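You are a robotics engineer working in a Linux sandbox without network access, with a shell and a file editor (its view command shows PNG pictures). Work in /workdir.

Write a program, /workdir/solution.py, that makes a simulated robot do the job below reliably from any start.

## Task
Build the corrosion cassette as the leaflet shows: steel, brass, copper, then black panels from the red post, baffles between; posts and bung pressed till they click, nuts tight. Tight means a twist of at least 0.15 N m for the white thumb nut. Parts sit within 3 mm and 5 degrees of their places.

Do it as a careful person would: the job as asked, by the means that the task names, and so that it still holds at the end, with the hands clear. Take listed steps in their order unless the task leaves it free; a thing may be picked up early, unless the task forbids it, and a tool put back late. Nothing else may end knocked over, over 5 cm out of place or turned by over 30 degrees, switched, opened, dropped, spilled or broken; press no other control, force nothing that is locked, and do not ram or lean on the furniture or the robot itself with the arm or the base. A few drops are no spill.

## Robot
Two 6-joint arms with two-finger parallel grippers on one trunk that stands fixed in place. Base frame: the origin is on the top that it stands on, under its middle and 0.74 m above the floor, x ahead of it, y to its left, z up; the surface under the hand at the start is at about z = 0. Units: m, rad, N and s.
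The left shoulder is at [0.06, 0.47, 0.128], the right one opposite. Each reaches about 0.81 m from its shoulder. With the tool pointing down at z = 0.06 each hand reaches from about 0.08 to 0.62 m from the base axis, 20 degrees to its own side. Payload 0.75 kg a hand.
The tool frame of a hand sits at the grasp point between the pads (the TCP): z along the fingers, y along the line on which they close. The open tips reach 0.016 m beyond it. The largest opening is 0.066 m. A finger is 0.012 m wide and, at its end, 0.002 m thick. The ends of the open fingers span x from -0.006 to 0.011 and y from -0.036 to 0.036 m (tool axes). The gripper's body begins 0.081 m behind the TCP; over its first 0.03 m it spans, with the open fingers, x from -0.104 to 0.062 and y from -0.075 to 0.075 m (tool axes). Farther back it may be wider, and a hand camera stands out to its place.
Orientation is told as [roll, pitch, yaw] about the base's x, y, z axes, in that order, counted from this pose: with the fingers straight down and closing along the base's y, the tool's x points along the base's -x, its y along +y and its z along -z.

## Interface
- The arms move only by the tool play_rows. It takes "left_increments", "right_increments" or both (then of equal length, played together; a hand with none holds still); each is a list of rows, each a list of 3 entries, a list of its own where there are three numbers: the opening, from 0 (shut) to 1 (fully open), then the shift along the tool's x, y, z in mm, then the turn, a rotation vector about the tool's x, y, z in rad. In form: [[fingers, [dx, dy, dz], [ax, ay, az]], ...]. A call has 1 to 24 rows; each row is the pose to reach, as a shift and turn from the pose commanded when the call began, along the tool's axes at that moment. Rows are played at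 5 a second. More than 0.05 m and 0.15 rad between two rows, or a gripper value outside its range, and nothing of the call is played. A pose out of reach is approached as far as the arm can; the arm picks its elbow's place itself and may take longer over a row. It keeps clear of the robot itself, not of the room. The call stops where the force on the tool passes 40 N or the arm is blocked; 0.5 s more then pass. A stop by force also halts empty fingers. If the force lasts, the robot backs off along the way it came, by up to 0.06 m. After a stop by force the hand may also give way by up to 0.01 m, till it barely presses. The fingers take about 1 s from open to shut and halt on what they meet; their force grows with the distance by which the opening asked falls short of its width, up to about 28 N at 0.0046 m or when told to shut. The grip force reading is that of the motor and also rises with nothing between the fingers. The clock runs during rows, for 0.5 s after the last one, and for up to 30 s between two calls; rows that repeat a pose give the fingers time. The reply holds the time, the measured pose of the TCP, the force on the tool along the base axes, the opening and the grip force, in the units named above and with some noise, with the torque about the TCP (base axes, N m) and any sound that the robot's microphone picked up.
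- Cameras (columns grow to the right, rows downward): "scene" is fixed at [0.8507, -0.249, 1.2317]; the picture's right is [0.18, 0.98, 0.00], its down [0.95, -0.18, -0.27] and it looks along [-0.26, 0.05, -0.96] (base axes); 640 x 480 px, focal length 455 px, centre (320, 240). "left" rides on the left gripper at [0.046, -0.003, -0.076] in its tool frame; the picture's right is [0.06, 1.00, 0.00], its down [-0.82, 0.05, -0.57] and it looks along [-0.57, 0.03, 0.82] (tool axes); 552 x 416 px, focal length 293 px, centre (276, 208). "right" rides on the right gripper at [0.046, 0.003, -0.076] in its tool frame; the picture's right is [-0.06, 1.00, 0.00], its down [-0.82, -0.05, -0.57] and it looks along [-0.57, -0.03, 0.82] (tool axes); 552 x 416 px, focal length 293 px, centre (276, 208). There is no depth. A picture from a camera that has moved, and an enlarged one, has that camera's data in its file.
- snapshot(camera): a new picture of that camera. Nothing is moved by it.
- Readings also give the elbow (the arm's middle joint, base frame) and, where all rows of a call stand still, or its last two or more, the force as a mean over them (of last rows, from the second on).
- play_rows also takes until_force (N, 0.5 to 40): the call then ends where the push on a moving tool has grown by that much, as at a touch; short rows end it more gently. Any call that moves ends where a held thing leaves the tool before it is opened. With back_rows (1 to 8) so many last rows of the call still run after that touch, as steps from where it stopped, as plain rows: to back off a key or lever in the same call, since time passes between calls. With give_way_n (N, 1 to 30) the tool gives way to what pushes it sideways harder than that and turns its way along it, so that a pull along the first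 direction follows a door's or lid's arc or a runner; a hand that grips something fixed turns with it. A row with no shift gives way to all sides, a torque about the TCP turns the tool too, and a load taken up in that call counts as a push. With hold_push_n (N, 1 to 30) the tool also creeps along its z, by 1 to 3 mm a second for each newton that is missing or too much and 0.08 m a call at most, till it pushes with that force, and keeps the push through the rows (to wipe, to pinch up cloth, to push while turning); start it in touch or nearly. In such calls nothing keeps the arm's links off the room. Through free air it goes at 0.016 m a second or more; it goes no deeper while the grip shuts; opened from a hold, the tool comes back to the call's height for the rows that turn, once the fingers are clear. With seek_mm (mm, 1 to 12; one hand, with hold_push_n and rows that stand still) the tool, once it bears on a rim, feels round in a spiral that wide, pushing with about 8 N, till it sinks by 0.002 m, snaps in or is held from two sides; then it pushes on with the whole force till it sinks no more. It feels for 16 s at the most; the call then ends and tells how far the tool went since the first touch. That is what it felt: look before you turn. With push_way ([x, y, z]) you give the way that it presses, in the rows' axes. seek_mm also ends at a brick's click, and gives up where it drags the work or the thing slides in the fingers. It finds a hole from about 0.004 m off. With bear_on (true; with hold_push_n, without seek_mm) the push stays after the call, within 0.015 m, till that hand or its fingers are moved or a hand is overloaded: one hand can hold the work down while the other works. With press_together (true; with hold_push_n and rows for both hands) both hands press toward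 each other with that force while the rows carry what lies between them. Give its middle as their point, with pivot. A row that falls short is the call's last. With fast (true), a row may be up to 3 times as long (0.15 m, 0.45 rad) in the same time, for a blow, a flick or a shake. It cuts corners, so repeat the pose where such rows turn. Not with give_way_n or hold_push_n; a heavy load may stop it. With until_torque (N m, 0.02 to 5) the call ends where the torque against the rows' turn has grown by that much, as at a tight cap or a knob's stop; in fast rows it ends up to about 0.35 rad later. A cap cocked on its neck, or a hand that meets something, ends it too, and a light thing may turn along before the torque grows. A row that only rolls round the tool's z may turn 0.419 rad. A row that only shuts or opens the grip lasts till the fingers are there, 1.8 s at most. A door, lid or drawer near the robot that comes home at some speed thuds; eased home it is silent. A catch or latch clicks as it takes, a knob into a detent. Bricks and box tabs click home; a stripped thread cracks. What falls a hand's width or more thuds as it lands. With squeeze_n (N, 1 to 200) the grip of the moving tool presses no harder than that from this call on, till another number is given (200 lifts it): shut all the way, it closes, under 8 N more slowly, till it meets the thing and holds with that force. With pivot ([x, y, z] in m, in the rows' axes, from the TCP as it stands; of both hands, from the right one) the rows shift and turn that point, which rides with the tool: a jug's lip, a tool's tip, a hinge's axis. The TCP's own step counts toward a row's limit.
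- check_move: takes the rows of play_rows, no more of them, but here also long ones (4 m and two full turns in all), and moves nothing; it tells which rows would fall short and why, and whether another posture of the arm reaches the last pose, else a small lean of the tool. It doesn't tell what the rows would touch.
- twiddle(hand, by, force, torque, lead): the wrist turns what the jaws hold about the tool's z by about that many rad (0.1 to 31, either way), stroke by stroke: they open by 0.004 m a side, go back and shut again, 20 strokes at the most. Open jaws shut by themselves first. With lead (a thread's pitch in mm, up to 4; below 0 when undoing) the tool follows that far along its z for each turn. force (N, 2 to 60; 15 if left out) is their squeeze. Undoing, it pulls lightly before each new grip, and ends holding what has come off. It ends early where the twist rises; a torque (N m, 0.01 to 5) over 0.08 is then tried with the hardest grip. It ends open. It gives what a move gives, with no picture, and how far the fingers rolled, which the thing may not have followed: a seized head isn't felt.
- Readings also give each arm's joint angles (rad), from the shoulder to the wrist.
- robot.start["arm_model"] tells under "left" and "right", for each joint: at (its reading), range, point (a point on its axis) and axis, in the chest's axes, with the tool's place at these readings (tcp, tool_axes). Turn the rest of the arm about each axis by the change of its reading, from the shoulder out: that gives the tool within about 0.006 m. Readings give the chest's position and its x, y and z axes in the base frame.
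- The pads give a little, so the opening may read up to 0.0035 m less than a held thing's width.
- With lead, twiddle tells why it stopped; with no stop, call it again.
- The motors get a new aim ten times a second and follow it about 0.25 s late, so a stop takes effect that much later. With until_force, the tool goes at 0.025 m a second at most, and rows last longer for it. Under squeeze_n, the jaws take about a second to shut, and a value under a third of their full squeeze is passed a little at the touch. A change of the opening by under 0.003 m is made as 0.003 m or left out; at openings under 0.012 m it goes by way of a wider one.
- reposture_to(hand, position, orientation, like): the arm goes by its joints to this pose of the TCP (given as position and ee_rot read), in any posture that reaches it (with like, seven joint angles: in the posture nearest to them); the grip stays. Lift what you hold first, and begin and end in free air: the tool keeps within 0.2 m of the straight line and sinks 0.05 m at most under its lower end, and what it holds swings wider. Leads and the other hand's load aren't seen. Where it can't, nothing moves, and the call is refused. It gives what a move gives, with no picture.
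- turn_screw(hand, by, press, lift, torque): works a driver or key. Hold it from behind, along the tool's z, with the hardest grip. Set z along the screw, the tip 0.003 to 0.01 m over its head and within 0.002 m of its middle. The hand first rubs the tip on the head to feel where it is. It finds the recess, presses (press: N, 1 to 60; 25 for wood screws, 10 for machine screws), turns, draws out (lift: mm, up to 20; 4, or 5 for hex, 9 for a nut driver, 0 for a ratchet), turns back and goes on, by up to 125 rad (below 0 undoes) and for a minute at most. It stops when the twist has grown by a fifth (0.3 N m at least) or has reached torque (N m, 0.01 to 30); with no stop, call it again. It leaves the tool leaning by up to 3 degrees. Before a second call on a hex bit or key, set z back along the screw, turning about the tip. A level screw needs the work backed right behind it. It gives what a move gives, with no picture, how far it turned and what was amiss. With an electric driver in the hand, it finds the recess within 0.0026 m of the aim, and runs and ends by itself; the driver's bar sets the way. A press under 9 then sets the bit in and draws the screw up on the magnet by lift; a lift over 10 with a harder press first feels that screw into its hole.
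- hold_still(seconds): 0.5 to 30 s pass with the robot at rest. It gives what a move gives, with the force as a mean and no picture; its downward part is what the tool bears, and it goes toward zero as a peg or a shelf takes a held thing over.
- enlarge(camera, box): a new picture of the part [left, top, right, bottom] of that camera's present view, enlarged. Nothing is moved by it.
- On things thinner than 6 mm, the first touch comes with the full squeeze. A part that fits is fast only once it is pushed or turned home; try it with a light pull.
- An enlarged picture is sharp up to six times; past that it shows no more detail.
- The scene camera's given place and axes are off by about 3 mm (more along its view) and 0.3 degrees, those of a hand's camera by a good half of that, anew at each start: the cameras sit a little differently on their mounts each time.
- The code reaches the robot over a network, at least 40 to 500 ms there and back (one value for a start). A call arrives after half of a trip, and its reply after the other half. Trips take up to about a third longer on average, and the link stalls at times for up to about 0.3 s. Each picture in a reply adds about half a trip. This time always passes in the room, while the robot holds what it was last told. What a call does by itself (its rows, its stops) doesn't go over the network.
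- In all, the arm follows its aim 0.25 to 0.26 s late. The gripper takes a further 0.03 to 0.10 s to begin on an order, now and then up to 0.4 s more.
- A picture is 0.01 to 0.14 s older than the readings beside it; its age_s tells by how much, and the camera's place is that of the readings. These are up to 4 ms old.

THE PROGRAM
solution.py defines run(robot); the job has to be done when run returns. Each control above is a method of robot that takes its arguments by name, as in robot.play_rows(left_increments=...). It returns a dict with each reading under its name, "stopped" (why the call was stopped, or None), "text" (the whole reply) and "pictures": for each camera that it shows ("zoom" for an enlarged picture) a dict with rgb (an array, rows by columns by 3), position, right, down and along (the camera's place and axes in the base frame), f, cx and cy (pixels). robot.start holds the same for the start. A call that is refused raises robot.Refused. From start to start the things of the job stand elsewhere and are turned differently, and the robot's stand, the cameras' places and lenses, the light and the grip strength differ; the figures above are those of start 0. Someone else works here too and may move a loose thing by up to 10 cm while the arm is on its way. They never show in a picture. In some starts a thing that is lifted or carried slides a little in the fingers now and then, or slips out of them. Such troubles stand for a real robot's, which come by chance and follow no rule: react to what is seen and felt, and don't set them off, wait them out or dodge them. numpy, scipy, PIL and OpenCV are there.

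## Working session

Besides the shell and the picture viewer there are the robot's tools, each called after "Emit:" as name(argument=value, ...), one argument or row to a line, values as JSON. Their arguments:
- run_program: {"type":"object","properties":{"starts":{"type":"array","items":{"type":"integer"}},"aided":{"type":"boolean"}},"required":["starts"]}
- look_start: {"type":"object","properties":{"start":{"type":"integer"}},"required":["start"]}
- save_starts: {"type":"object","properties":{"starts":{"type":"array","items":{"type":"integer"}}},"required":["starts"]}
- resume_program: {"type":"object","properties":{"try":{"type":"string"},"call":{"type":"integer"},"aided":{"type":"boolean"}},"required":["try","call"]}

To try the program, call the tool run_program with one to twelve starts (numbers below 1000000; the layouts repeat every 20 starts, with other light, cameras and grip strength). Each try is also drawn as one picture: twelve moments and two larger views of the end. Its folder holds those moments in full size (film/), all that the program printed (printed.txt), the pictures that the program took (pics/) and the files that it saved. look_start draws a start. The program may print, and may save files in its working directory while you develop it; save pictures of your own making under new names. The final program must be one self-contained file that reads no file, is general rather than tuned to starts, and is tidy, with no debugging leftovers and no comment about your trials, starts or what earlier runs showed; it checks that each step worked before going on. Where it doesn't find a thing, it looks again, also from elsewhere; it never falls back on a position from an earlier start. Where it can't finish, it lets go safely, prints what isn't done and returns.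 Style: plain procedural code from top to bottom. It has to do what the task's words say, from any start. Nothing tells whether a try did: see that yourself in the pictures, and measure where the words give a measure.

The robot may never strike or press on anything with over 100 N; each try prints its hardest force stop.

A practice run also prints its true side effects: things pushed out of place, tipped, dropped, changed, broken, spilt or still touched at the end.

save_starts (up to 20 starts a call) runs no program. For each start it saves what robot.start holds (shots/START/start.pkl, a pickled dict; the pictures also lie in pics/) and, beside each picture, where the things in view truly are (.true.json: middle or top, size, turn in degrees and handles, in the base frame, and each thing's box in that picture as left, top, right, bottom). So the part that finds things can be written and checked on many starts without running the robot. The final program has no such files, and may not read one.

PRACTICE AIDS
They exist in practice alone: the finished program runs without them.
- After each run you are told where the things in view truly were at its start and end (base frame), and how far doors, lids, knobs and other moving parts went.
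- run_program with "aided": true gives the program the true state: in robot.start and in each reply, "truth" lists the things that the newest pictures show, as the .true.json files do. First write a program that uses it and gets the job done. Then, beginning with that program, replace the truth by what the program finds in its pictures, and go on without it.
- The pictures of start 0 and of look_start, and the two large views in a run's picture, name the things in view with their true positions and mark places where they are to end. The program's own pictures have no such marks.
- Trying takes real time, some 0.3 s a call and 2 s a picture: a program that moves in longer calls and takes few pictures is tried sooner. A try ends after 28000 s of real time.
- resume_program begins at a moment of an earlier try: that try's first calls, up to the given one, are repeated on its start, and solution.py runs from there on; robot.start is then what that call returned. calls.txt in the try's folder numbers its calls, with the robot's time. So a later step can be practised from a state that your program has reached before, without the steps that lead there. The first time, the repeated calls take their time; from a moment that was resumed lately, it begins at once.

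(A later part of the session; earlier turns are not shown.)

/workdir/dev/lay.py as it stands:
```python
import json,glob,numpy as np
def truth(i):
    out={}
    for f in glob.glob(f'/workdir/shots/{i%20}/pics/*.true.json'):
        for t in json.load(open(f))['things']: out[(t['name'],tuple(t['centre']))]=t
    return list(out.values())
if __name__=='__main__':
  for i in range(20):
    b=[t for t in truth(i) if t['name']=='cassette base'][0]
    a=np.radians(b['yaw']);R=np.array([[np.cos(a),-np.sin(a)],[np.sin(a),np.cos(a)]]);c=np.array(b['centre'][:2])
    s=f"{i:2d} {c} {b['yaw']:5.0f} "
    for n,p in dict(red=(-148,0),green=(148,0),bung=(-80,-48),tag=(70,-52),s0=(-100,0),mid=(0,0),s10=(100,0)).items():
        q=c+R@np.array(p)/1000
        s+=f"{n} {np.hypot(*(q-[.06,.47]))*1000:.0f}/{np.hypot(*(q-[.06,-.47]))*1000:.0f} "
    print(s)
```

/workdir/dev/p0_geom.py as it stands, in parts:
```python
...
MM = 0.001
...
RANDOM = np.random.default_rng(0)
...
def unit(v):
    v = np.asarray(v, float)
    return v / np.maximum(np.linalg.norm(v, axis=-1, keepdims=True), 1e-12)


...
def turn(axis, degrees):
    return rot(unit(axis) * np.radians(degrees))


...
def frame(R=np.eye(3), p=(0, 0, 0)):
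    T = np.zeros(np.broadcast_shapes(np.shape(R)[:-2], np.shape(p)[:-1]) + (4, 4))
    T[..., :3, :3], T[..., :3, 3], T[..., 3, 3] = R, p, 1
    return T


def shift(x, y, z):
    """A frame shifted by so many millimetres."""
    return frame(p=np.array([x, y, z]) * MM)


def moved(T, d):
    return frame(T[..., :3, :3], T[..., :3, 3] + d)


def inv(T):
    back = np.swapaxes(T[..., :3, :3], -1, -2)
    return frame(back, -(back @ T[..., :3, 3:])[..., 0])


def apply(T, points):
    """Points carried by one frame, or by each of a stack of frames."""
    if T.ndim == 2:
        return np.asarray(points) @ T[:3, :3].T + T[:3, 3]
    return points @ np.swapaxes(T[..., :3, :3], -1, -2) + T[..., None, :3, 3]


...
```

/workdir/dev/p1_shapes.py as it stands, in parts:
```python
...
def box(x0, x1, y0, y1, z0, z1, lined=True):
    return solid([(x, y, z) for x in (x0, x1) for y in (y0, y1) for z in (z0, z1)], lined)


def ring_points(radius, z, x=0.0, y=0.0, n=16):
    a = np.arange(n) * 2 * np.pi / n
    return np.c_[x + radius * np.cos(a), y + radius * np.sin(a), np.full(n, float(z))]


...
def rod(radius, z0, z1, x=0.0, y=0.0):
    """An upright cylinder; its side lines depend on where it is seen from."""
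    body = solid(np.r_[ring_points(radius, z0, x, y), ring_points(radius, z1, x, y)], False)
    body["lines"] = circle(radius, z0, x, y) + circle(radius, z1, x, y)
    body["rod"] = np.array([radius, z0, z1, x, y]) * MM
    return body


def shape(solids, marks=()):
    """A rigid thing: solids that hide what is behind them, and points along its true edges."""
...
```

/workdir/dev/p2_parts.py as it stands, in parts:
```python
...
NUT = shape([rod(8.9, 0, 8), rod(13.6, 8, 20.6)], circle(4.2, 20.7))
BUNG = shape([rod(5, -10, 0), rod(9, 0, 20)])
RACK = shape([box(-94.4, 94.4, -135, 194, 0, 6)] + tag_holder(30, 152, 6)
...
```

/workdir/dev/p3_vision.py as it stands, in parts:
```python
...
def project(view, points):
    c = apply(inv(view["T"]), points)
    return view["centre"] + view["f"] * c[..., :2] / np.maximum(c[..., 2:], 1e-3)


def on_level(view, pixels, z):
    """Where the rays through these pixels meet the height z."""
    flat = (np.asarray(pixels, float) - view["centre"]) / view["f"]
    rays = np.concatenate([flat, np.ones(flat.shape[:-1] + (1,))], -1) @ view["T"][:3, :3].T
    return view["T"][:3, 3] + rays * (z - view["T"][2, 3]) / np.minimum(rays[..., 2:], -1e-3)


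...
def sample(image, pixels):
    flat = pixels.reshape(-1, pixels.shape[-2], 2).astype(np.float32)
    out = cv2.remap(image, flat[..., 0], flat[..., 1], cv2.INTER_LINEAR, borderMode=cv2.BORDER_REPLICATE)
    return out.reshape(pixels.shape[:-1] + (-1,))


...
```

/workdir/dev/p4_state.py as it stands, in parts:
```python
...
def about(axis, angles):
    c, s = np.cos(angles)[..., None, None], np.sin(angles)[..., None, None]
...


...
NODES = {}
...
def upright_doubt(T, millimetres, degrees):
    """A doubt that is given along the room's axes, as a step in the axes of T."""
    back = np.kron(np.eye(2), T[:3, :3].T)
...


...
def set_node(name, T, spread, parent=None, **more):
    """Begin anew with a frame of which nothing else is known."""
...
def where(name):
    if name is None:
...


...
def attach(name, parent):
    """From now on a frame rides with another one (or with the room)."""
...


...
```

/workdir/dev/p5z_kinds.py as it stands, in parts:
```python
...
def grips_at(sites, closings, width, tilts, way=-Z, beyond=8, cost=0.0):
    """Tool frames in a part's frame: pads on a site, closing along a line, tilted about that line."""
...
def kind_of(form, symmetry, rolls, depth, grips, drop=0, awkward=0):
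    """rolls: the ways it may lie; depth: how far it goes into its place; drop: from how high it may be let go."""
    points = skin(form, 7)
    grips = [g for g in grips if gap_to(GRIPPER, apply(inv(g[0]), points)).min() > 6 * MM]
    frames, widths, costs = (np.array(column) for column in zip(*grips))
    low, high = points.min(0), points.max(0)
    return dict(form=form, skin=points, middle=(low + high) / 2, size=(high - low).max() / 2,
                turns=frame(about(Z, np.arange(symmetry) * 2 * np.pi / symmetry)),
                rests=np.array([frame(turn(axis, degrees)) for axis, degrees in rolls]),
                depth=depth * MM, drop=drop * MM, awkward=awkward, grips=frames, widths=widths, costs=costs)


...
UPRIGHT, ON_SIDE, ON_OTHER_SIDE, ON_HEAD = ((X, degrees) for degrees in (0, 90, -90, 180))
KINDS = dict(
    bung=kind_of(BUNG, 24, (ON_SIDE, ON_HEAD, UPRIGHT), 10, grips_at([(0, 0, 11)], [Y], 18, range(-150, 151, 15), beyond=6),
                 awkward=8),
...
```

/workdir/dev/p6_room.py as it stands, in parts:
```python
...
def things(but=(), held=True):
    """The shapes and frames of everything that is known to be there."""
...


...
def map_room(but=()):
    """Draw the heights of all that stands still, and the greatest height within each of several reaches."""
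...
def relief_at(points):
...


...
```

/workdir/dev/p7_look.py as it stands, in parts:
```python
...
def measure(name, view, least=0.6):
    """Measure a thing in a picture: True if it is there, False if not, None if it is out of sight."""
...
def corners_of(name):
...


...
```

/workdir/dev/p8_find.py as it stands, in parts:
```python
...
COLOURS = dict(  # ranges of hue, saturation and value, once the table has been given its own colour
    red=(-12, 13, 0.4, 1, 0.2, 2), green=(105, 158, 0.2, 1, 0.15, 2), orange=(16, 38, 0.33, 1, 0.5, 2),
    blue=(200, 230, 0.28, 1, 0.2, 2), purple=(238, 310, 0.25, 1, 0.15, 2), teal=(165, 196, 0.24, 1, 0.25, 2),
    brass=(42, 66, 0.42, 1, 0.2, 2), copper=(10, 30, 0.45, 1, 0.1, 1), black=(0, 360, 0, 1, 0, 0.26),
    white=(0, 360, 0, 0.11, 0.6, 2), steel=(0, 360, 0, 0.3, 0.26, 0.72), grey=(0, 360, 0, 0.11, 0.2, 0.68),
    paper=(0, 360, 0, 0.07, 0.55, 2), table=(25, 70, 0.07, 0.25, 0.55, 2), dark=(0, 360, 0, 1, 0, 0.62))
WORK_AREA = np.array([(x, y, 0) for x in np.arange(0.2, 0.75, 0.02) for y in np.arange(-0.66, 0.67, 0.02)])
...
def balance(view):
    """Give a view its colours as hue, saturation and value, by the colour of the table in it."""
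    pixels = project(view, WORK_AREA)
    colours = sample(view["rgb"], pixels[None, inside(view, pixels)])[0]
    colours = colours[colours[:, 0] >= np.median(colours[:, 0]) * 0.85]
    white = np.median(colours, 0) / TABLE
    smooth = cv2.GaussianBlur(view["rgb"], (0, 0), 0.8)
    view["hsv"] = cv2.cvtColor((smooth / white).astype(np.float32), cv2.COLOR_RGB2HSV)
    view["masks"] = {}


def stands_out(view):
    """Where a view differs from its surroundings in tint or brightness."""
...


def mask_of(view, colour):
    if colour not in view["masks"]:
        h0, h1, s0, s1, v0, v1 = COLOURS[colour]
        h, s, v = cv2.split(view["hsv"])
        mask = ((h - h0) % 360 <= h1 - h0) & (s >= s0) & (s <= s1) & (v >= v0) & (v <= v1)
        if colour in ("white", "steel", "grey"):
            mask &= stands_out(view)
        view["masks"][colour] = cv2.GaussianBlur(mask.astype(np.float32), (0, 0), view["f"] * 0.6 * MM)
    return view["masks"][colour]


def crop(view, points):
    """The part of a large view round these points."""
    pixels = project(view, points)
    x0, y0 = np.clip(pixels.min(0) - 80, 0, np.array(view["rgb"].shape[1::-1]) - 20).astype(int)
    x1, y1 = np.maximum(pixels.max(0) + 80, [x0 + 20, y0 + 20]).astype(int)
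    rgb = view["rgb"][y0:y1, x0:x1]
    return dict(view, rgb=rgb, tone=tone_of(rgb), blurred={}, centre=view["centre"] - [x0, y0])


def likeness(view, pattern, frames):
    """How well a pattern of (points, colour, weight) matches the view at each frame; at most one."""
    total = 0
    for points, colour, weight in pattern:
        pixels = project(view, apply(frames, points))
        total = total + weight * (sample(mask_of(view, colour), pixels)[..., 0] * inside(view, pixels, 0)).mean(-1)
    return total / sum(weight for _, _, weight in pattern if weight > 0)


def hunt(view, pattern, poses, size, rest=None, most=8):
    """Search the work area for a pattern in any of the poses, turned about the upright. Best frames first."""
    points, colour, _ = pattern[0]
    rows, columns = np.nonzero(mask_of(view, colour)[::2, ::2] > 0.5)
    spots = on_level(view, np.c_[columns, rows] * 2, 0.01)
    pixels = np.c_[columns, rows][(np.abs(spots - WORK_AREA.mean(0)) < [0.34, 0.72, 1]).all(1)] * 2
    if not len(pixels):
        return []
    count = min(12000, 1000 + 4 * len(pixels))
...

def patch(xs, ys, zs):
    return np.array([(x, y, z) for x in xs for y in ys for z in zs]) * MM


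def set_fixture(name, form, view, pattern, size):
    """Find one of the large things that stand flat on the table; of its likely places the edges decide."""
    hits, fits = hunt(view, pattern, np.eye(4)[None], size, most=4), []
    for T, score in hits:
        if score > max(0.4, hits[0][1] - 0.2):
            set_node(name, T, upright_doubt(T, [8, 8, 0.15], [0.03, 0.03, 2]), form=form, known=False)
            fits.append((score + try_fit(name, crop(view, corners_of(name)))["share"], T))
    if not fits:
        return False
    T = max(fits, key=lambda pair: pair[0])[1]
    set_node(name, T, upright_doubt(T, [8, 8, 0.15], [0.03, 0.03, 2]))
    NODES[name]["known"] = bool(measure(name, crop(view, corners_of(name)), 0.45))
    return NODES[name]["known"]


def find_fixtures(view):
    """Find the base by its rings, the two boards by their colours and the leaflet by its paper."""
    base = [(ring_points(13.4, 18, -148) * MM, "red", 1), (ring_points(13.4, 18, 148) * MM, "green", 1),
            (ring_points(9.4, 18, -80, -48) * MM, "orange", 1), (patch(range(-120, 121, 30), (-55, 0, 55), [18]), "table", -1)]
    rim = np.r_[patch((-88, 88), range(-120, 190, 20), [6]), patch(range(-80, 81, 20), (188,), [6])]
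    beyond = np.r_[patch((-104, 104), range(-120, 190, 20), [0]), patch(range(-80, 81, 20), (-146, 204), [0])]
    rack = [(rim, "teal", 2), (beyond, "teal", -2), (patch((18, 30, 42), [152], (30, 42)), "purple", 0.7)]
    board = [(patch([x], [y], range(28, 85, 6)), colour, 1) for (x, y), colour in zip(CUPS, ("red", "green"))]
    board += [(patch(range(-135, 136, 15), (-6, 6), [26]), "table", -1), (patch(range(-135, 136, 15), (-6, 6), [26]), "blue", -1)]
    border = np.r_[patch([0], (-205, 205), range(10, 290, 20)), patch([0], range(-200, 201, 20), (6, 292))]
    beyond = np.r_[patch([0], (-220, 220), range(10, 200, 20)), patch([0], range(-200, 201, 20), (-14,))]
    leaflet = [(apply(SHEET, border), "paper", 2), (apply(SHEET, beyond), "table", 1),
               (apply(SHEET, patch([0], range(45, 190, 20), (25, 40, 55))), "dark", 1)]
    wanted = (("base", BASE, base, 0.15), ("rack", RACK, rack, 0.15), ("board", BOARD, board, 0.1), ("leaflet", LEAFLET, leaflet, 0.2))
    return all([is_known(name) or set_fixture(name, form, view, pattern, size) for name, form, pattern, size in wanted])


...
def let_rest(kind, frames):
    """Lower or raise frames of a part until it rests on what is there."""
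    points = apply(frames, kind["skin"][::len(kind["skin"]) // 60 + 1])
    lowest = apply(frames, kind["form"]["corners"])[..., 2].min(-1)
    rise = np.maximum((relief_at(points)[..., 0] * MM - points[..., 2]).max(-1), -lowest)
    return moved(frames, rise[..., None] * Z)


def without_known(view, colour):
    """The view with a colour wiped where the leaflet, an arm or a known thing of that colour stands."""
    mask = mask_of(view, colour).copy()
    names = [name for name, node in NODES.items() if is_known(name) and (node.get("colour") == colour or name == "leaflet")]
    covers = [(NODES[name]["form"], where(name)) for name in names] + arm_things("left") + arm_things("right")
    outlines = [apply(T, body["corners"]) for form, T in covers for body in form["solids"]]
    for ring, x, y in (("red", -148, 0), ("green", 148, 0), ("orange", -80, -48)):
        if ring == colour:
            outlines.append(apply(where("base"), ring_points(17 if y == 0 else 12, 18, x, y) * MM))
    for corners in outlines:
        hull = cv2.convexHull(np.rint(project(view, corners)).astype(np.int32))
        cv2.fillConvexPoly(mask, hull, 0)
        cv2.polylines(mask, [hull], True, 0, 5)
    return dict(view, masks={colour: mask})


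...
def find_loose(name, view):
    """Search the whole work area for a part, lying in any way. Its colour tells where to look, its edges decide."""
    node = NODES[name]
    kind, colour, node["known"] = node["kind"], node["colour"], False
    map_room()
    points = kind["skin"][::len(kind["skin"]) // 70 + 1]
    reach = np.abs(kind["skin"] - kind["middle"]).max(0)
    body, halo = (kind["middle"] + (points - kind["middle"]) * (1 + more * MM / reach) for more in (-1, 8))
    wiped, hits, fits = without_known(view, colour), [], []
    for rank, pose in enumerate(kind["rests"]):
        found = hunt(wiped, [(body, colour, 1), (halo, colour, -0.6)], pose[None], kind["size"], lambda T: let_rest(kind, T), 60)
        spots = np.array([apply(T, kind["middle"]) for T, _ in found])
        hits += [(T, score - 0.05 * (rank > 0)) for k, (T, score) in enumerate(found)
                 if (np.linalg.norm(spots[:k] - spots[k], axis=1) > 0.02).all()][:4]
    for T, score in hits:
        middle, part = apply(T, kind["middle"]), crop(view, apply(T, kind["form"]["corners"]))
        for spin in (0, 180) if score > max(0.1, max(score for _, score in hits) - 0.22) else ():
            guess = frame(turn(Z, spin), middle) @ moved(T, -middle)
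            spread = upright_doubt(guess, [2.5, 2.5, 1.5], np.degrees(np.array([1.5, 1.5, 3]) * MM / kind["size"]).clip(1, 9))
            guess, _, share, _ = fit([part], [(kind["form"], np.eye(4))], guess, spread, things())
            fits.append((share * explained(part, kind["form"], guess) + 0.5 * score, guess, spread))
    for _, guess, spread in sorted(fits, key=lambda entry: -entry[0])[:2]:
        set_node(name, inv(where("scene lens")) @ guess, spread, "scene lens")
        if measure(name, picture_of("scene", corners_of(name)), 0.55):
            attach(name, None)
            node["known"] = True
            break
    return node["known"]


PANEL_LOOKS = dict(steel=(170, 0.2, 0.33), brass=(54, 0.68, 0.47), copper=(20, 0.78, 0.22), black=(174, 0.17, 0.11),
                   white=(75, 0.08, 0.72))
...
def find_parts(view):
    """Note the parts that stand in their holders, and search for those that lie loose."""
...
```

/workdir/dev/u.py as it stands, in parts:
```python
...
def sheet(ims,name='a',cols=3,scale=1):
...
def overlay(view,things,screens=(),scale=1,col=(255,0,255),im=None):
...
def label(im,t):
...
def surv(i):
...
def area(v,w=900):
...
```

```bash
cd /workdir/dev; cat > t15.py <<'EOF'
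exec(open('u.py').read())
P=[(702,319),(320,318),(618,-86),(626,62),(665,266),(668,484),(624,267),(626,207),(644,58),(444,438)]
ims=[]
for i,p in enumerate(P):
    v=surv(i);u=project(v,np.r_[p,18]*MM).astype(int);r=int(v['f']*.028/np.linalg.norm(v['T'][:3,3]-np.r_[p,0]*MM))
    ims.append(label(cv2.resize(v['rgb'][u[1]-r:u[1]+r,u[0]-r:u[0]+r],(224,224),interpolation=cv2.INTER_CUBIC),i))
sheet(ims,'a',5)
EOF
python3 t15.py; python3 - <<'EOF'
import sys;sys.path.insert(0,'/workdir/dev')
from lay import truth
for i in range(20):
    for t in truth(i):
        if 'bung' in t['name']: print(i,t)
print([t for t in truth(0) if 'nut' in t['name'] or 'post' in t['name'] or 'base' in t['name']])
EOF
```

```text
[{'name': 'cassette base', 'centre': [0.49, -0.013, 0.016], 'size': [0.34, 0.128, 0.032], 'yaw': 85.0, 'tilt': 0, 'foot_top_z': [0.0, 0.032], 'box': [0, 141, 306, 278]}, {'name': 'red post', 'centre': [0.395, 0.372, 0.061], 'size': [0.018, 0.018, 0.108], 'yaw': 90.0, 'tilt': 0, 'foot_top_z': [0.007, 0.115], 'box': [507, 160, 552, 195]}, {'name': 'white thumb nut', 'centre': [0.522, 0.372, 0.017], 'size': [0.028, 0.027, 0.021], 'yaw': 90.0, 'tilt': 0, 'foot_top_z': [0.006, 0.027], 'box': [461, 249, 479, 268]}]
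```

View /workdir/pics/a.png

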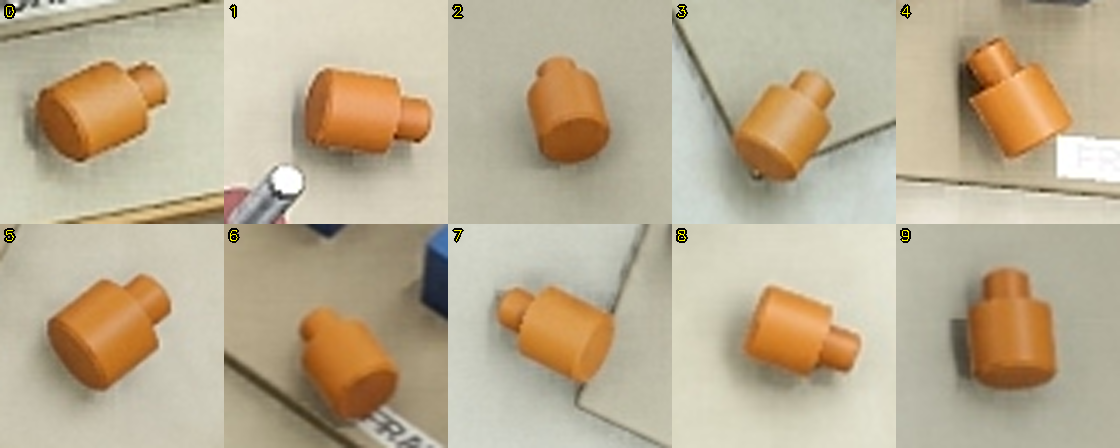

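```bash
cd /workdir/dev; cat > t15.py <<'EOF'
exec(open('u.py').read())
P=[(702,319),(320,318),(618,-86),(626,62),(665,266),(668,484),(624,267),(626,207),(644,58),(444,438)]
def sil(v,par,T,box):
    rb,lb,rs,ls=par;im=np.zeros((box[3]*4,box[2]*4),np.uint8)
    for r,z0,z1 in((rb,0,lb),(rs,-ls,0)):
        p=(project(v,apply(T,np.r_[ring_points(r,z0,n=32),ring_points(r,z1,n=32)]*MM))-box[:2]+.5)*4-.5
        cv2.fillConvexPoly(im,cv2.convexHull(np.rint(p*16).astype(np.int32)),255,cv2.LINE_AA,4)
    return cv2.GaussianBlur(cv2.resize(im,None,fx=.25,fy=.25,interpolation=cv2.INTER_AREA)/255.,(0,0),1)
data=[]
for i,p in enumerate(P):
    v=surv(i);u=project(v,np.r_[p,18]*MM).astype(int);b=np.r_[u-40,80,80]
    s=v['hsv'][b[1]:b[1]+80,b[0]:b[0]+80];m=np.clip((s[...,1]-.25)/.35,0,1)*(s[...,0]<45)
    m=cv2.GaussianBlur(m,(0,0),.6);v={k:v[k] for k in('T','f','centre','rgb')};z=.016 if i in(4,6,0) else .010
    yy,xx=np.nonzero(m>.5);c=on_level(v,[xx.mean()+b[0],yy.mean()+b[1]],z);data.append((v,b,m,c))
def pose(c,x): return moved(frame(turn(Z,x[2])@turn(Y,90-x[3]))@shift(0,0,-7),c+np.r_[x[:2],0]*MM)
par=[9,20,5,10];X0=[]
for v,b,m,c in data:
    best=min(((np.abs(sil(v,par,pose(c,[0,0,a,10]),b)-m)**2).sum(),a) for a in range(0,360,10));X0.append([0,0,best[1],10])
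def res(x): return np.concatenate([(sil(v,x[:4],pose(c,x[4+4*k:8+4*k]),b)-m).ravel() for k,(v,b,m,c) in enumerate(data)])
x=np.r_[par,np.ravel(X0)].astype(float)
for it in range(6):
    r=res(x);st=np.r_[[.3]*4,np.tile([.3,.3,2,2],10)];J=np.array([(res(x+st[k]*np.eye(44)[k])-res(x-st[k]*np.eye(44)[k]))/(2*st[k]) for k in range(44)]).T
    x-=np.linalg.solve(J.T@J+1e-3*np.eye(44),J.T@r)
print(x[:4],(r**2).sum());print(x[4:].reshape(-1,4).T)
EOF
python3 t15.py
```

```text
[ 9.07 15.29  4.83  7.84] 523.8039665508104
[[ -5.73  -2.65   0.05   0.41   0.64   1.26   0.19   0.    -0.98   1.11]
 [ -0.52   2.21   0.36  -1.     0.53  -0.56   0.74   1.1   -1.42   0.05]
 [190.47 111.69  77.87 298.03  26.3  338.86  68.48  86.71 237.47   4.78]
 [  5.28 -30.21   1.38   7.22  31.06  -1.62  -1.11  30.28   1.93   1.52]]
```

```bash
cd /workdir/dev; python3 - <<'EOF'
s=open('p2_parts.py').read()
s=s.replace("BUNG = shape([rod(5, -10, 0), rod(9, 0, 20)])","BUNG = shape([rod(5, -8, 0), rod(9, 0, 15.6)])")
open('p2_parts.py','w').write(s)
s=open('p5z_kinds.py').read()
s=s.replace("(ON_SIDE, ON_HEAD, UPRIGHT), 10, grips_at([(0, 0, 11)]","(ON_SIDE, ON_HEAD, UPRIGHT), 8, grips_at([(0, 0, 9)]")
open('p5z_kinds.py','w').write(s)
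s=open('p8_find.py').read()
s=s.replace('''    points = kind["skin"][::len(kind["skin"]) // 70 + 1]
    reach = np.abs(kind["skin"] - kind["middle"]).max(0)
''','''    reach = np.abs(kind["skin"] - kind["middle"]).max(0)
    ends = kind["skin"][np.abs(kind["skin"] - kind["middle"])[:, reach.argmax()] > reach.max() - 3 * MM]
    points = np.concatenate([some[RANDOM.permutation(len(some))[:40]] for some in (kind["skin"], ends)])
''')
s=s.replace('''    points = apply(frames, kind["skin"][::len(kind["skin"]) // 60 + 1])
    lowest = apply(frames, kind["form"]["corners"])[..., 2].min(-1)
    rise = np.maximum((relief_at(points)[..., 0] * MM - points[..., 2]).max(-1), -lowest)
    return moved(frames, rise[..., None] * Z)
''','''    points = apply(frames, kind["skin"][::len(kind["skin"]) // 80 + 1])
    return moved(frames, (relief_at(points)[..., 0] * MM - points[..., 2]).max(-1)[..., None] * Z)
''')
open('p8_find.py','w').write(s)
EOF
python3 t14.py 0 1 2 3 4 5 6 7 8 9
```

```text
bung 21 32; rail 126 440; panel 37 72; post 234 119; keeper 73 474; nut 24 69; tag 88 49; 
0 True 2.0 wh bl wh -- br bl wh co co st st br  ['panel 3'] 14.5
  rail 1 [511 269   6] 1.0 0  rail 2 [578 211   6] 1.0 -2  nut 1 [670 262   5] 1.0   nut 2 [518 368   5] 1.0   bung [699 331   9] -0.1 
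1 True 2.1 wh br wh -- wh bl st co co st bl br  ['panel 3'] 15.2
  rail 1 [508 174   5] 1.0 0  rail 2 [476 412  -1] 1.0 174  nut 1 [514 272   5] 1.0   nut 2 [521 360  -2] 1.0   bung [320 331   7] -0.0 
2 True 2.2 wh br wh -- wh bl st co co st bl br  ['panel 3'] 14.9
  rail 1 [467 131   5] 1.0 -1  rail 2 [276 329  -2] 1.0 -166  nut 1 [474 229   5] 1.0   nut 2 [576  80   3] 1.0   bung [614 -98   4] -0.1 
3 True 2.2 wh br wh -- wh bl st co co st bl br  ['panel 3', 'nut 2'] 17.4
  rail 1 [ 592 -166   -2] 1.0 69  rail 2 [462 114   6] 1.0 -1  nut 1 [467 216  27] -1.0   nut 2 [ 460 -335   17] 1.0   bung [622  69  13] -0.0 
4 True 1.9 wh br wh -- wh bl st co co st bl br  ['panel 3', 'bung'] 15.4
  rail 1 [513 232   6] 1.0 0  rail 2 [513 274   6] 1.0 1  nut 1 [649 160  -3] 1.0   nut 2 [525 373   4] 1.0   bung [665 268  22] -0.9 
5 True 2.0 wh br wh -- wh bl st co co st bl br  ['panel 3'] 17.8
  rail 1 [633 120   0] 1.0 -96  rail 2 [513 324   7] 1.0 0  nut 1 [520 421   5] 1.0   nut 2 [393 520  -2] 1.0   bung [659 482   6] -0.0 
6 True 2.2 wh br wh -- wh bl st co co st bl br  ['panel 3'] 15.3
  rail 1 [467 278   4] 1.0 0  rail 2 [467 236   4] 1.0 0  nut 1 [622 450  -2] 1.0   nut 2 [474 377   5] 1.0   bung [624 269  12] -0.1 
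7 True 2.0 wh br wh -- wh bl st co co st bl br  ['panel 3'] 15.5
  rail 1 [468 270   5] 1.0 1  rail 2 [469 228   5] 1.0 1  nut 1 [473 369   6] 1.0   nut 2 [509 473  -1] 1.0   bung [625 204   7] 1.0 
8 True 2.3 wh br wh -- wh bl st co co st bl br  ['panel 3'] 16.6
  rail 1 [391 126   6] 1.0 -79  rail 2 [516 274   6] 1.0 0  nut 1 [450 458  -2] 1.0   nut 2 [523 374   4] 1.0   bung [645  66  11] -0.1 
9 True 2.2 wh br wh -- wh bl st co co st bl br  ['panel 3'] 16.1
  rail 1 [515 230   6] 1.0 0  rail 2 [515 272   6] 1.0 0  nut 1 [594 476  -1] 1.0   nut 2 [522 370   6] 1.0   bung [433 443   8] -0.1 
```

```bash
cd /workdir/dev; cat > t16.py <<'EOF'
exec(open('u.py').read())
ims=[]
_ex=explained;_fit=fit;last={}
def fit(*a,**k):
    r=_fit(*a,**k);last['s']=r[2];return r
def explained(view,form,T):
    e=_ex(view,form,T);u=project(view,apply(T,(form['corners'].min(0)+form['corners'].max(0))/2)).astype(int)
    if on[0]:
        im=overlay(view,[(form,T)],scale=2.5);u=(u*2.5).astype(int);ims.append(label(im[max(0,u[1]-75):u[1]+75,max(0,u[0]-75):u[0]+75].copy(),f"{last['s']:.2f} {e:.2f} {T[2,2]:.0f}"))
    return e
_fl=find_loose;on=[0]
def find_loose(name,view):
    on[0]=name in want;return _fl(name,view)
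picture_of=lambda cam,pts,m=0:crop(v,pts)
for i,want in((4,['bung']),(7,['bung']),(3,['nut 1'])):
    v=surv(i);find_fixtures(v);find_parts(v)
sheet(ims[:40],'a',10)
EOF
python3 t16.py
```

```text
(no output)
```

View /workdir/pics/a.png

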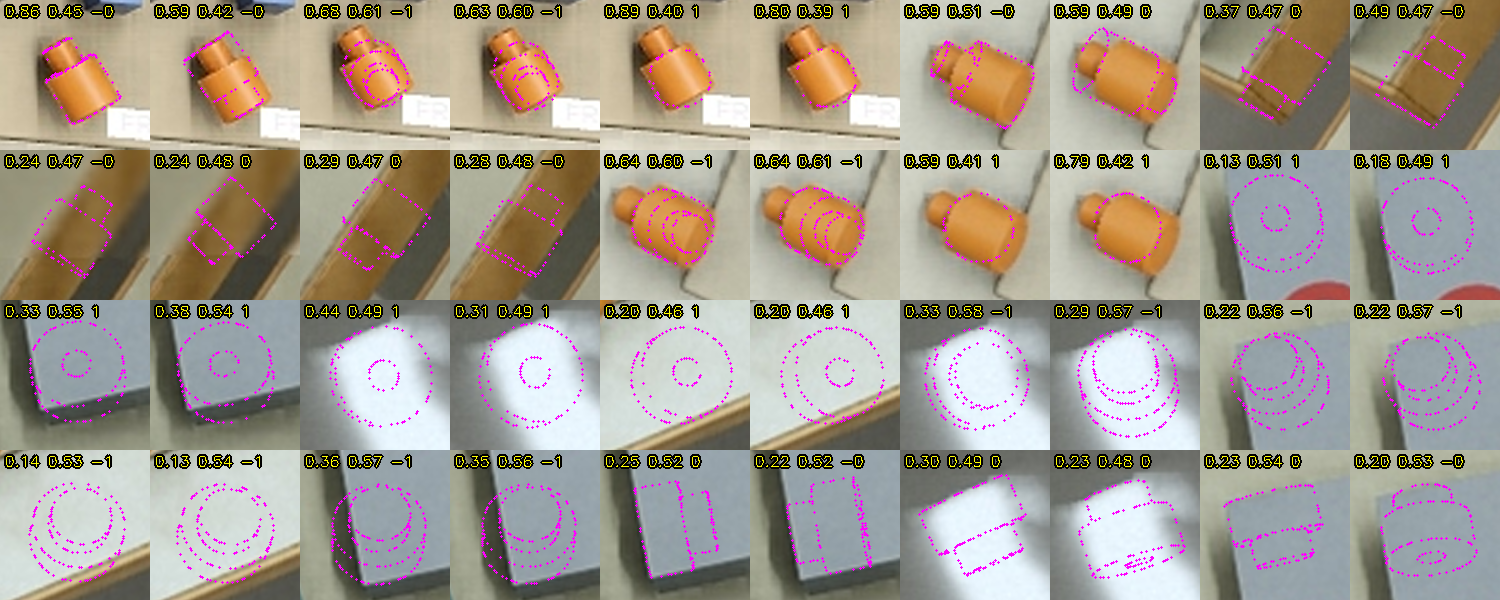

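```bash
cd /workdir/dev; cat > t15.py <<'EOF'
exec(open('u.py').read())
ims=[]
for i in (3,6):
    v=surv(i);m=mask_of(v,'white')
    v2=dict(v,rgb=(v['rgb']*(1-m[...,None])*.8+m[...,None]*[255,0,255]).astype(np.uint8));ims.append(area(v2,700))
c=crop(v,np.array([[.62,.27,.01]]))
tone = cv2.GaussianBlur(c["tone"], (0, 0), 0.9)
slope = np.hypot(*(np.abs(cv2.Sobel(tone, -1, *order)).max(2) for order in ((1, 0), (0, 1)))) / 8
print(np.percentile(slope,[10,50,90,99]),tone.dtype)
sheet(ims,'a',2)
EOF
python3 t15.py
```

```text
[0.   0.02 0.16 0.31] float32
```

View /workdir/pics/a.png

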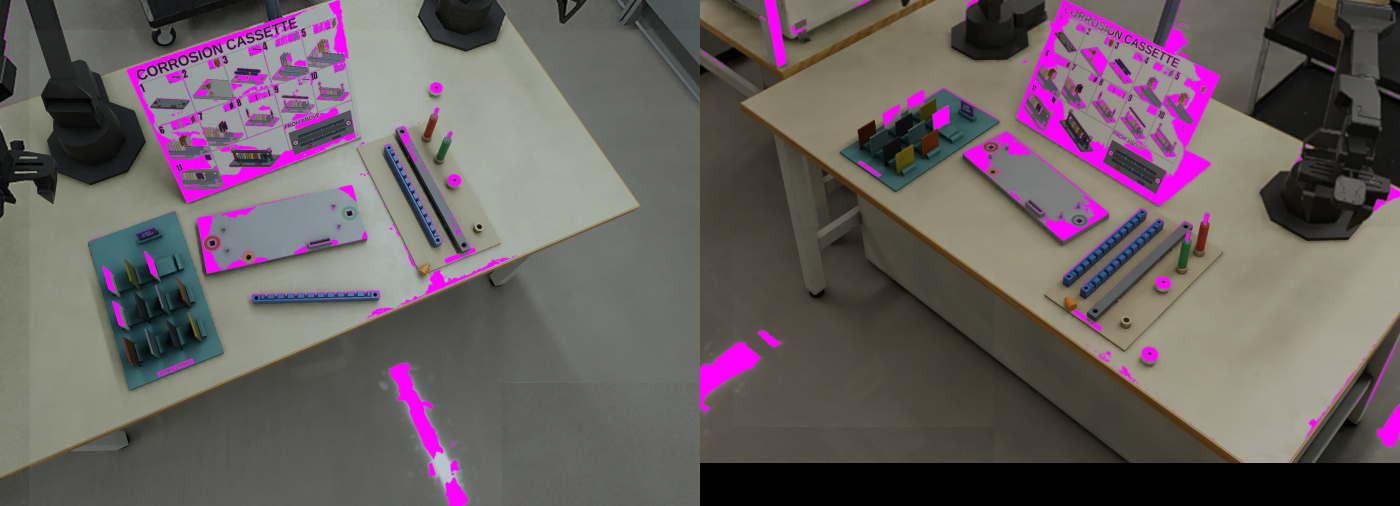

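```bash
cd /workdir/dev; python3 - <<'EOF'
s=open('p8_find.py').read()
a=s.index('def explained');b=s.index('PANEL_LOOKS =')
s=s[:a]+'''def fills_outline(view, colour, points, frames):
    """How well a colour fills the outline of a body at each frame, and stops there."""
    pixels = project(view, apply(frames, points))
    ways = ring_points(1, 0, n=20)[:, :2]
    rim = np.take_along_axis(pixels, (pixels @ ways.T).argmax(1)[..., None], 1)
    rim = np.concatenate([rim, (rim + np.roll(rim, 1, 1)) / 2], 1)
    out = np.r_[ways, unit(ways + np.roll(ways, 1, 0))] * MM * view["f"] / np.linalg.norm(
        frames[:, None, :3, 3:] - view["T"][:3, 3:], axis=2)
    body, within, beyond = (sample(mask_of(view, colour), p)[..., 0].mean(1) for p in (pixels, rim - 1.5 * out, rim + 2.5 * out))
    return (body + within) / 2 - 1.2 * beyond


def likely_frames(name, view):
    """Where a part may lie, in any of its ways, best first. Its colour tells where to look, its edges decide."""
    kind, colour = NODES[name]["kind"], NODES[name]["colour"]
    wiped, hits, fits = without_known(view, colour), [], []
    for pose in kind["rests"]:
        found = hunt(wiped, colour, kind["hull"], lambda T: fills_outline(wiped, colour, kind["hull"], T), pose,
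                     kind["size"], lambda T: let_rest(kind, T))
        spots = np.array([apply(T, kind["middle"]) for T, _ in found])
        hits += [hit for k, hit in enumerate(found) if (np.linalg.norm(spots[:k] - spots[k], axis=1) > 0.03).all()][:4]
    for T, score in hits:
        middle, part = apply(T, kind["middle"]), crop(view, apply(T, kind["hull"]))
        for spin in (0, 180) if score > max(0.2, max(score for _, score in hits) - 0.25) else ():
            guess = frame(turn(Z, spin), middle) @ moved(T, -middle)
            spread = upright_doubt(guess, [2, 2, 1.5], np.degrees(np.array([1.5, 1.5, 3]) * MM / kind["size"]).clip(1, 7))
            guess, _, share, count = fit([part], [(kind["form"], np.eye(4))], guess, spread, things(), most=900)
            fits.append((fills_outline(wiped, colour, kind["hull"], guess[None])[0], count * (share - 0.55), count, guess, spread))
    longest = max([entry[2] for entry in fits] + [1])
    return [entry[3:] for entry in sorted(fits, key=lambda entry: -entry[0] - 1.5 * entry[1] / longest)]


def find_loose(name, view):
    """Search the whole work area for a part, and check the find in an enlarged picture."""
    NODES[name]["known"] = False
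    map_room()
    for guess, spread in likely_frames(name, view)[:2]:
        set_node(name, inv(where("scene lens")) @ guess, spread, "scene lens")
        if measure(name, picture_of("scene", corners_of(name)), 0.55):
            attach(name, None)
            NODES[name]["known"] = True
            break
    return NODES[name]["known"]


'''+s[b:]
a=s.index('def hunt');b=s.index('def patch')
s=s[:a]+'''def hunt(view, colour, points, rate, pose, size, rest=None):
    """Search the work area for the frames that rate best, with some of the points on the colour. Best first."""
    rows, columns = np.nonzero(mask_of(view, colour)[::2, ::2] > 0.5)
    pixels = np.c_[columns, rows] * 2
    pixels = pixels[(np.abs(on_level(view, pixels, 0.01) - WORK_AREA.mean(0)) < [0.34, 0.72, 1]).all(1)]
    if not len(pixels):
        return []
    count = min(8000, 1000 + 3 * len(pixels))
    frames = frame(about(Z, RANDOM.uniform(0, 2 * np.pi, count))) @ pose
    anchors = apply(frames, points[RANDOM.integers(len(points), size=count), None])[:, 0]
    pixels = pixels[RANDOM.integers(len(pixels), size=count)]
    for _ in range(3 if rest else 1):
        frames[:, :2, 3] = (on_level(view, pixels, anchors[:, 2:] + frames[:, 2:3, 3]) - anchors)[:, :2]
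        frames = rest(frames) if rest else frames
    for step, keep in ((0, 300), (8, 200), (6, 120), (4, 80), (3, 60), (4, 40), (2, 40), (1.5, 40), (1, 40), (0.6, 40)):
        tries = np.repeat(frames[:, None], 14 if step else 1, 1)
        noise = RANDOM.normal(size=tries.shape[:2] + (3,)) * step * MM * RANDOM.choice([0.3, 1], tries.shape[:2] + (3,))
        noise[:, 0] = 0
        tries[..., :3, :3] = about(Z, noise[..., 2] / size) @ tries[..., :3, :3]
        tries[..., :2, 3] += noise[..., :2]
        tries = rest(tries) if rest else tries
        scores = rate(tries.reshape(-1, 4, 4)).reshape(tries.shape[:2])
        frames, scores = tries[np.arange(len(tries)), scores.argmax(1)], scores.max(1)
        order = np.argsort(-scores)
        cells = np.c_[frames[order, :2, 3] // max(0.7 * size, 0.025), np.rint(frames[order, :2, :2].reshape(-1, 4) * 1.2)]
        order = order[np.sort(np.unique(cells, axis=0, return_index=True)[1])][:keep]
        frames, scores = frames[order], scores[order]
    return list(zip(frames, scores))


'''+s[b:]
s=s.replace('''    hits, fits = hunt(view, pattern, np.eye(4)[None], size, most=4), []
    for T, score in hits:''','''    hits, fits = hunt(view, pattern[0][1], pattern[0][0], lambda T: likeness(view, pattern, T), np.eye(4), size), []
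    for T, score in hits[:4]:''')
s=s.replace('''apply(frames, kind["skin"][::len(kind["skin"]) // 80 + 1])''','''apply(frames, kind["hull"])''')
open('p8_find.py','w').write(s)
s=open('p5z_kinds.py').read()
s=s.replace('''    return dict(form=form, skin=points, middle''','''    hull = np.r_[form["corners"][ConvexHull(form["corners"]).vertices], points[RANDOM.permutation(len(points))[:40]]]
    return dict(form=form, skin=points, hull=hull, middle''')
open('p5z_kinds.py','w').write(s)
EOF
python3 t14.py 0 1 2 3 4 5 6 7 8 9
```

```text
bung 21 32; rail 126 440; panel 37 72; post 234 119; keeper 73 474; nut 24 69; tag 88 49; 
0 True 2.4 co st bl br bl st co br -- wh wh wh  ['panel 8', 'tag'] 18.7
  rail 1 [578 210   6] 1.0 -2  rail 2 [511 267   7] 1.0 0  nut 1 [670 262   5] 1.0   nut 2 [518 367   4] 1.0   bung [699 330   9] -0.1 
1 True 2.0 wh br wh -- wh bl st co co st bl br  ['panel 3'] 13.7
  rail 1 [475 411  -1] 1.0 174  rail 2 [507 174   4] 1.0 0  nut 1 [513 272   4] 1.0   nut 2 [520 359  -2] 1.0   bung [319 330   7] -0.0 
2 True 2.2 wh br wh -- wh bl st co co st bl br  ['panel 3'] 17.1
  rail 1 [468 127   6] 1.0 0  rail 2 [277 324   0] 1.0 -165  nut 1 [475 225   6] 1.0   nut 2 [576  76   4] 1.0   bung [ 615 -102    5] -0.1 
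3 True 2.1 wh br wh -- wh bl st co co st bl br  ['panel 3'] 19.0
  rail 1 [ 592 -165   -2] 1.0 69  rail 2 [462 114   6] 1.0 -1  nut 1 [470 214   4] 1.0   nut 2 [237 291   1] 1.0   bung [622  69  13] -0.0 
4 False 2.9 co bl bl br st wh co br st -- wh wh  ['panel 9', 'bung'] 18.2
  rail 1 [503 273   6] 1.0 0  rail 2 [503 231   7] 1.0 0  nut 1 [632 157  -1] 1.0   nut 2 [509 371   5] 1.0   bung [665 268  22] -0.9 
5 True 1.9 wh br wh -- wh bl st co co st bl br  ['panel 3'] 16.0
  rail 1 [632 120   1] 1.0 -96  rail 2 [512 323   7] 1.0 0  nut 1 [519 421   5] 1.0   nut 2 [392 519  -2] 1.0   bung [658 482   6] -0.0 
6 True 1.8 wh br wh -- wh bl st co co st bl br  ['panel 3'] 12.6
  rail 1 [467 277   4] 1.0 0  rail 2 [467 236   5] 1.0 0  nut 1 [621 450  -2] 1.0   nut 2 [473 376   5] 1.0   bung [624 268  12] -0.1 
7 True 2.2 wh br wh -- wh bl st co co st bl br  ['panel 3'] 16.6
  rail 1 [469 272   5] 1.0 1  rail 2 [470 230   6] 1.0 1  nut 1 [474 370   6] 1.0   nut 2 [510 475  -1] 1.0   bung [627 200  13] -0.1 
8 True 1.8 wh br wh -- wh bl st co co st bl br  ['panel 3'] 15.1
  rail 1 [516 274   6] 1.0 0  rail 2 [390 126   6] 1.0 -79  nut 1 [450 457  -2] 1.0   nut 2 [523 373   4] 1.0   bung [645  65  10] -0.1 
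9 True 1.8 wh br wh -- wh bl st co co st bl br  ['panel 3'] 13.3
  rail 1 [514 271   7] 1.0 0  rail 2 [514 229   6] 1.0 0  nut 1 [520 370   6] 1.0   nut 2 [592 476  -1] 1.0   bung [431 442   8] -0.1 
```

```bash
cd /workdir/dev; python3 - <<'EOF'
s=open('p8_find.py').read()
a=s.index('def set_fixture');b=s.index('def find_fixtures')
s=s[:a]+'''def set_fixture(name, form, view, pattern, size):
    """Find one of the large things that stand flat on the table; of its likely places the edges decide."""
    hits, fits = hunt(view, pattern[0][1], pattern[0][0], lambda T: likeness(view, pattern, T), np.eye(4), size), []
    middle = form["bounds"][0].mean(0) * [1, 1, 0]
    for T in [T @ frame(turn(Z, spin), middle) @ frame(p=-middle) for T, _ in hits[:3] for spin in (0, 180)]:
        T, _, share, _ = fit([crop(view, apply(T, form["corners"]))], [(form, np.eye(4))], T,
                             upright_doubt(T, [5, 5, 0.1], [0.02, 0.02, 2]), things([name]))
        fits.append((likeness(view, pattern, T[None])[0] + 0.5 * share, T))
    score, T = max(fits + [(0.55, np.eye(4))], key=lambda pair: pair[0])
    set_node(name, T, upright_doubt(T, [8, 8, 0.15], [0.03, 0.03, 2]), form=form)
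    NODES[name]["known"] = score > 0.55 and bool(measure(name, crop(view, corners_of(name)), 0.35))
    if DEBUG: print(name, np.round(sorted([f[0] for f in fits])[::-1], 2)[:4], end=' ')
    return NODES[name]["known"]


'''+s[b:]
s=s.replace('''(patch((18, 30, 42), [152], (30, 42)), "purple", 0.7)]''','''(patch((18, 30, 42), [152], (30, 42)), "purple", 0.7),
            (patch(range(-75, -10, 15), (135, 155, 175), [6]), "teal", 1), (patch((-63, -21, 21, 63), (-85, -65), [55]), "teal", -1)]''')
open('p8_find.py','w').write(s)
EOF
echo "DEBUG=True" >> u.py; python3 t14.py 0 4 6 9
```

```text
bung 21 32; rail 126 440; panel 37 72; post 234 119; keeper 73 474; nut 24 69; tag 88 49; 
base [1.45 0.4  0.39 0.39] rack [0.77 0.59 0.57 0.33] board [1.38 0.48 0.28 0.07] leaflet [0.78 0.76 0.65 0.56] 0 True 3.9 co st wh -- co bl wh br bl st wh br  ['panel 3'] 20.6
  rail 1 [580 215   6] 1.0 -2  rail 2 [514 273   7] 1.0 0  nut 1 [520 372   5] 1.0   nut 2 [672 266   6] 1.0   bung [701 335  10] -0.1 
base [1.46 1.46 0.4  0.38] rack [1.32 0.73 0.64 0.59] board [1.4  0.2  0.15 0.09] leaflet [1.13 0.77 0.74 0.58] 4 True 3.5 wh br wh -- wh bl st co co st bl br  ['panel 3'] 18.0
  rail 1 [511 276   5] 1.0 0  rail 2 [511 234   5] 1.0 0  nut 1 [640 160  -2] 1.0   nut 2 [517 374   5] 1.0   bung [658 262  16] -0.0 
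base [1.36 0.4  0.39 0.35] rack [1.06 1.06 0.66 0.65] board [ 1.41  0.32  0.28 -0.12] leaflet [1.34 0.66 0.65 0.57] 6 True 3.5 wh br wh -- wh bl st co co st bl br  ['panel 3'] 14.2
  rail 1 [466 277   5] 1.0 0  rail 2 [466 235   5] 1.0 0  nut 1 [621 450  -2] 1.0   nut 2 [473 375   5] 1.0   bung [623 268  13] -0.1 
base [1.45 0.37 0.36 0.36] rack [1.28 1.28 0.66 0.65] board [1.39 0.47 0.16 0.13] leaflet [1.1  0.83 0.61 0.55] 9 True 3.6 wh br wh -- wh bl st co co st bl br  ['panel 3'] 16.5
  rail 1 [513 230   7] 1.0 0  rail 2 [513 272   6] 1.0 0  nut 1 [591 476   0] 1.0   nut 2 [519 370   6] 1.0   bung [431 442   9] -0.1 
```

```bash
cd /workdir/dev; python3 - <<'EOF'
s=open('p8_find.py').read()
a=s.index('def mask_of');b=s.index('def crop')
s=s[:a]+'''def mask_of(view, colour, blur=0):
    """Where a view shows a colour, blurred by about so many millimetres."""
    masks = view["masks"]
    if (colour, 0) not in masks:
        h0, h1, s0, s1, v0, v1 = COLOURS[colour]
        h, s, v = cv2.split(view["hsv"])
        mask = ((h - h0) % 360 <= h1 - h0) & (s >= s0) & (s <= s1) & (v >= v0) & (v <= v1)
        masks[colour, 0] = (mask & stands_out(view) if colour in ("white", "steel", "grey") else mask).astype(np.float32)
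    if (colour, blur) not in masks:
        masks[colour, blur] = cv2.GaussianBlur(masks[colour, 0], (0, 0), view["scale"] * blur)
    return masks[colour, blur]


'''+s[b:]
s=s.replace('''    view["masks"] = {}
''','''    view["masks"], view["scale"] = {}, view["f"] * MM / view["T"][2, 3] * -view["T"][2, 2]
''')
s=s.replace("def likeness(view, pattern, frames):","def likeness(view, pattern, frames, blur=0.7):").replace("(sample(mask_of(view, colour), pixels)[..., 0] * inside","(sample(mask_of(view, colour, blur), pixels)[..., 0] * inside")
s=s.replace("def fills_outline(view, colour, points, frames):","def fills_outline(view, colour, points, frames, blur=0.7):").replace("(sample(mask_of(view, colour), p)[..., 0].mean(1) for p in (pixels, rim - 1.5 * out, rim + 2.5 * out))","(sample(mask_of(view, colour, blur), p)[..., 0].mean(1)\n                            for p in (pixels, rim - 1.5 * out, rim + (1.5 + blur) * out))")
s=s.replace("lambda T: fills_outline(wiped, colour, kind[\"hull\"], T)","lambda T, blur: fills_outline(wiped, colour, kind[\"hull\"], T, blur)").replace("lambda T: likeness(view, pattern, T)","lambda T, blur: likeness(view, pattern, T, blur)")
s=s.replace("masks={colour: mask})","masks={(colour, 0): mask})")
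s=s.replace('''    for step, keep in ((0, 300), (8, 200), (6, 120), (4, 80), (3, 60), (4, 40), (2, 40), (1.5, 40), (1, 40), (0.6, 40)):
        tries = np.repeat(frames[:, None], 14 if step else 1, 1)
''','''    for step, keep in ((0, 200), (16, 120), (12, 80), (10, 60), (8, 40), (6, 30), (5, 30), (4, 30), (3, 30), (2, 30), (1, 30)):
        tries = np.repeat(frames[:, None], 20 if step else 1, 1)
''').replace("rate(tries.reshape(-1, 4, 4))","rate(tries.reshape(-1, 4, 4), 0.7 if 0 < step < 4 else 2 if 0 < step < 8 else min(6, round(size * 150)))")
open('p8_find.py','w').write(s)
EOF
python3 t14.py 0 1 2 3 4 5 6 7 8 9 | cut -c1-230
```

```text
bung 21 32; rail 126 440; panel 37 72; post 234 119; keeper 73 474; nut 24 69; tag 88 49; 
base [1.46 0.45 0.39 0.39] rack [1.39 0.66 0.64 0.55] board [1.38 0.45 0.37 0.07] leaflet [1.12 0.97 0.84 0.67] 0 True 4.4 wh br wh -- wh bl bl co co st st br  ['panel 3'] 19.9
  rail 1 [579 210   6] 1.0 -2  rail 2 [512 268   6] 1.0 0  nut 1 [519 368   4] 1.0   nut 2 [672 262   5] 1.0   bung [700 330   9] -0.1 
base [1.45 0.38 0.37 0.36] rack [1.32 0.65 0.64 0.62] board [1.43 0.23 0.14 0.14] leaflet [1.2  0.74 0.74 0.67] 1 True 4.4 wh br wh -- wh bl st co co st bl br  ['panel 3'] 15.4
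  rail 1 [474 411  -1] 1.0 174  rail 2 [507 173   5] 1.0 0  nut 1 [513 271   4] 1.0   nut 2 [519 358  -2] 1.0   bung [318 329   7] -0.0 
base [1.41 0.42 0.41 0.37] rack [1.1  0.58 0.53 0.53] board [1.4  0.32 0.24 0.05] leaflet [1.27 0.78 0.66 0.6 ] 2 True 4.1 wh br wh -- wh bl st co co st bl br  ['panel 3'] 19.2
  rail 1 [466 127   6] 1.0 0  rail 2 [276 324   0] 1.0 -166  nut 1 [473 224   6] 1.0   nut 2 [574  76   5] 1.0   bung [ 612 -103    6] -0.1 
base [1.36 0.4  0.38 0.31] rack [1.32 1.32 0.7  0.65] board [1.31 0.35 0.12 0.08] leaflet [1.28 0.83 0.77 0.68] 3 True 4.0 wh br wh -- co bl st wh co st bl br  ['panel 3'] 20.3
  rail 1 [ 587 -160   -2] 1.0 69  rail 2 [467 120   7] 1.0 -1  nut 1 [467 219   6] 1.0   nut 2 [238 293   1] 1.0   bung [619  73  14] -0.0 
base [1.46 0.41 0.38 0.34] rack [1.33 0.64 0.56 0.38] board [1.4  0.24 0.14 0.03] leaflet [0.87 0.71 0.61 0.6 ] 4 True 3.9 wh br wh -- wh bl st co co st bl br  ['panel 3'] 16.6
  rail 1 [513 278   5] 1.0 0  rail 2 [513 236   5] 1.0 0  nut 1 [642 163  -2] 1.0   nut 2 [519 376   5] 1.0   bung [660 264  16] -0.0 
base [1.41 0.38 0.35 0.34] rack [1.17 0.61 0.59 0.46] board [1.4  0.23 0.23 0.07] leaflet [1.37 0.81 0.66 0.63] 5 True 3.9 wh br wh -- wh bl st co co st bl br  ['panel 3'] 17.7
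  rail 1 [632 120   1] 1.0 -96  rail 2 [512 323   7] 1.0 0  nut 1 [518 421   5] 1.0   nut 2 [392 519  -2] 1.0   bung [658 482   6] -0.0 
base [1.42 0.44 0.39 0.36] rack [1.06 0.88 0.66 0.58] board [ 1.41  0.33  0.29 -0.12] leaflet [1.35 0.86 0.81 0.74] 6 True 3.5 wh br wh -- wh bl st co co st bl br  ['panel 3'] 13.4
  rail 1 [466 277   5] 1.0 0  rail 2 [467 235   5] 1.0 0  nut 1 [621 449  -2] 1.0   nut 2 [473 375   5] 1.0   bung [624 268  13] -0.1 
base [1.47 0.38 0.37 0.36] rack [1.16 0.54 0.53 0.52] board [1.36 0.49 0.19 0.15] leaflet [1.14 0.75 0.71 0.56] 7 True 4.1 wh br wh -- wh bl st co co st bl br  ['panel 3'] 17.3
  rail 1 [469 271   6] 1.0 1  rail 2 [469 229   5] 1.0 1  nut 1 [474 370   6] 1.0   nut 2 [509 474  -2] 1.0   bung [626 199  13] -0.2 
base [1.45 0.43 0.41 0.39] rack [1.37 0.69 0.69 0.53] board [1.44 0.23 0.13 0.04] leaflet [1.17 1.16 0.77 0.77] 8 True 3.8 wh br wh -- wh bl st co co st bl br  ['panel 3'] 15.4
  rail 1 [391 127   5] 1.0 -79  rail 2 [517 274   6] 1.0 0  nut 1 [451 458  -2] 1.0   nut 2 [524 374   5] 1.0   bung [646  66  10] -0.1 
base [1.45 0.39 0.37 0.36] rack [1.28 0.66 0.66 0.53] board [1.39 0.48 0.28 0.14] leaflet [1.15 0.76 0.73 0.69] 9 True 3.9 wh br wh -- wh bl st co co st bl br  ['panel 3'] 14.5
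  rail 1 [513 229   6] 1.0 0  rail 2 [513 271   6] 1.0 0  nut 1 [592 476  -1] 1.0   nut 2 [520 369   6] 1.0   bung [431 442   8] -0.1 
```

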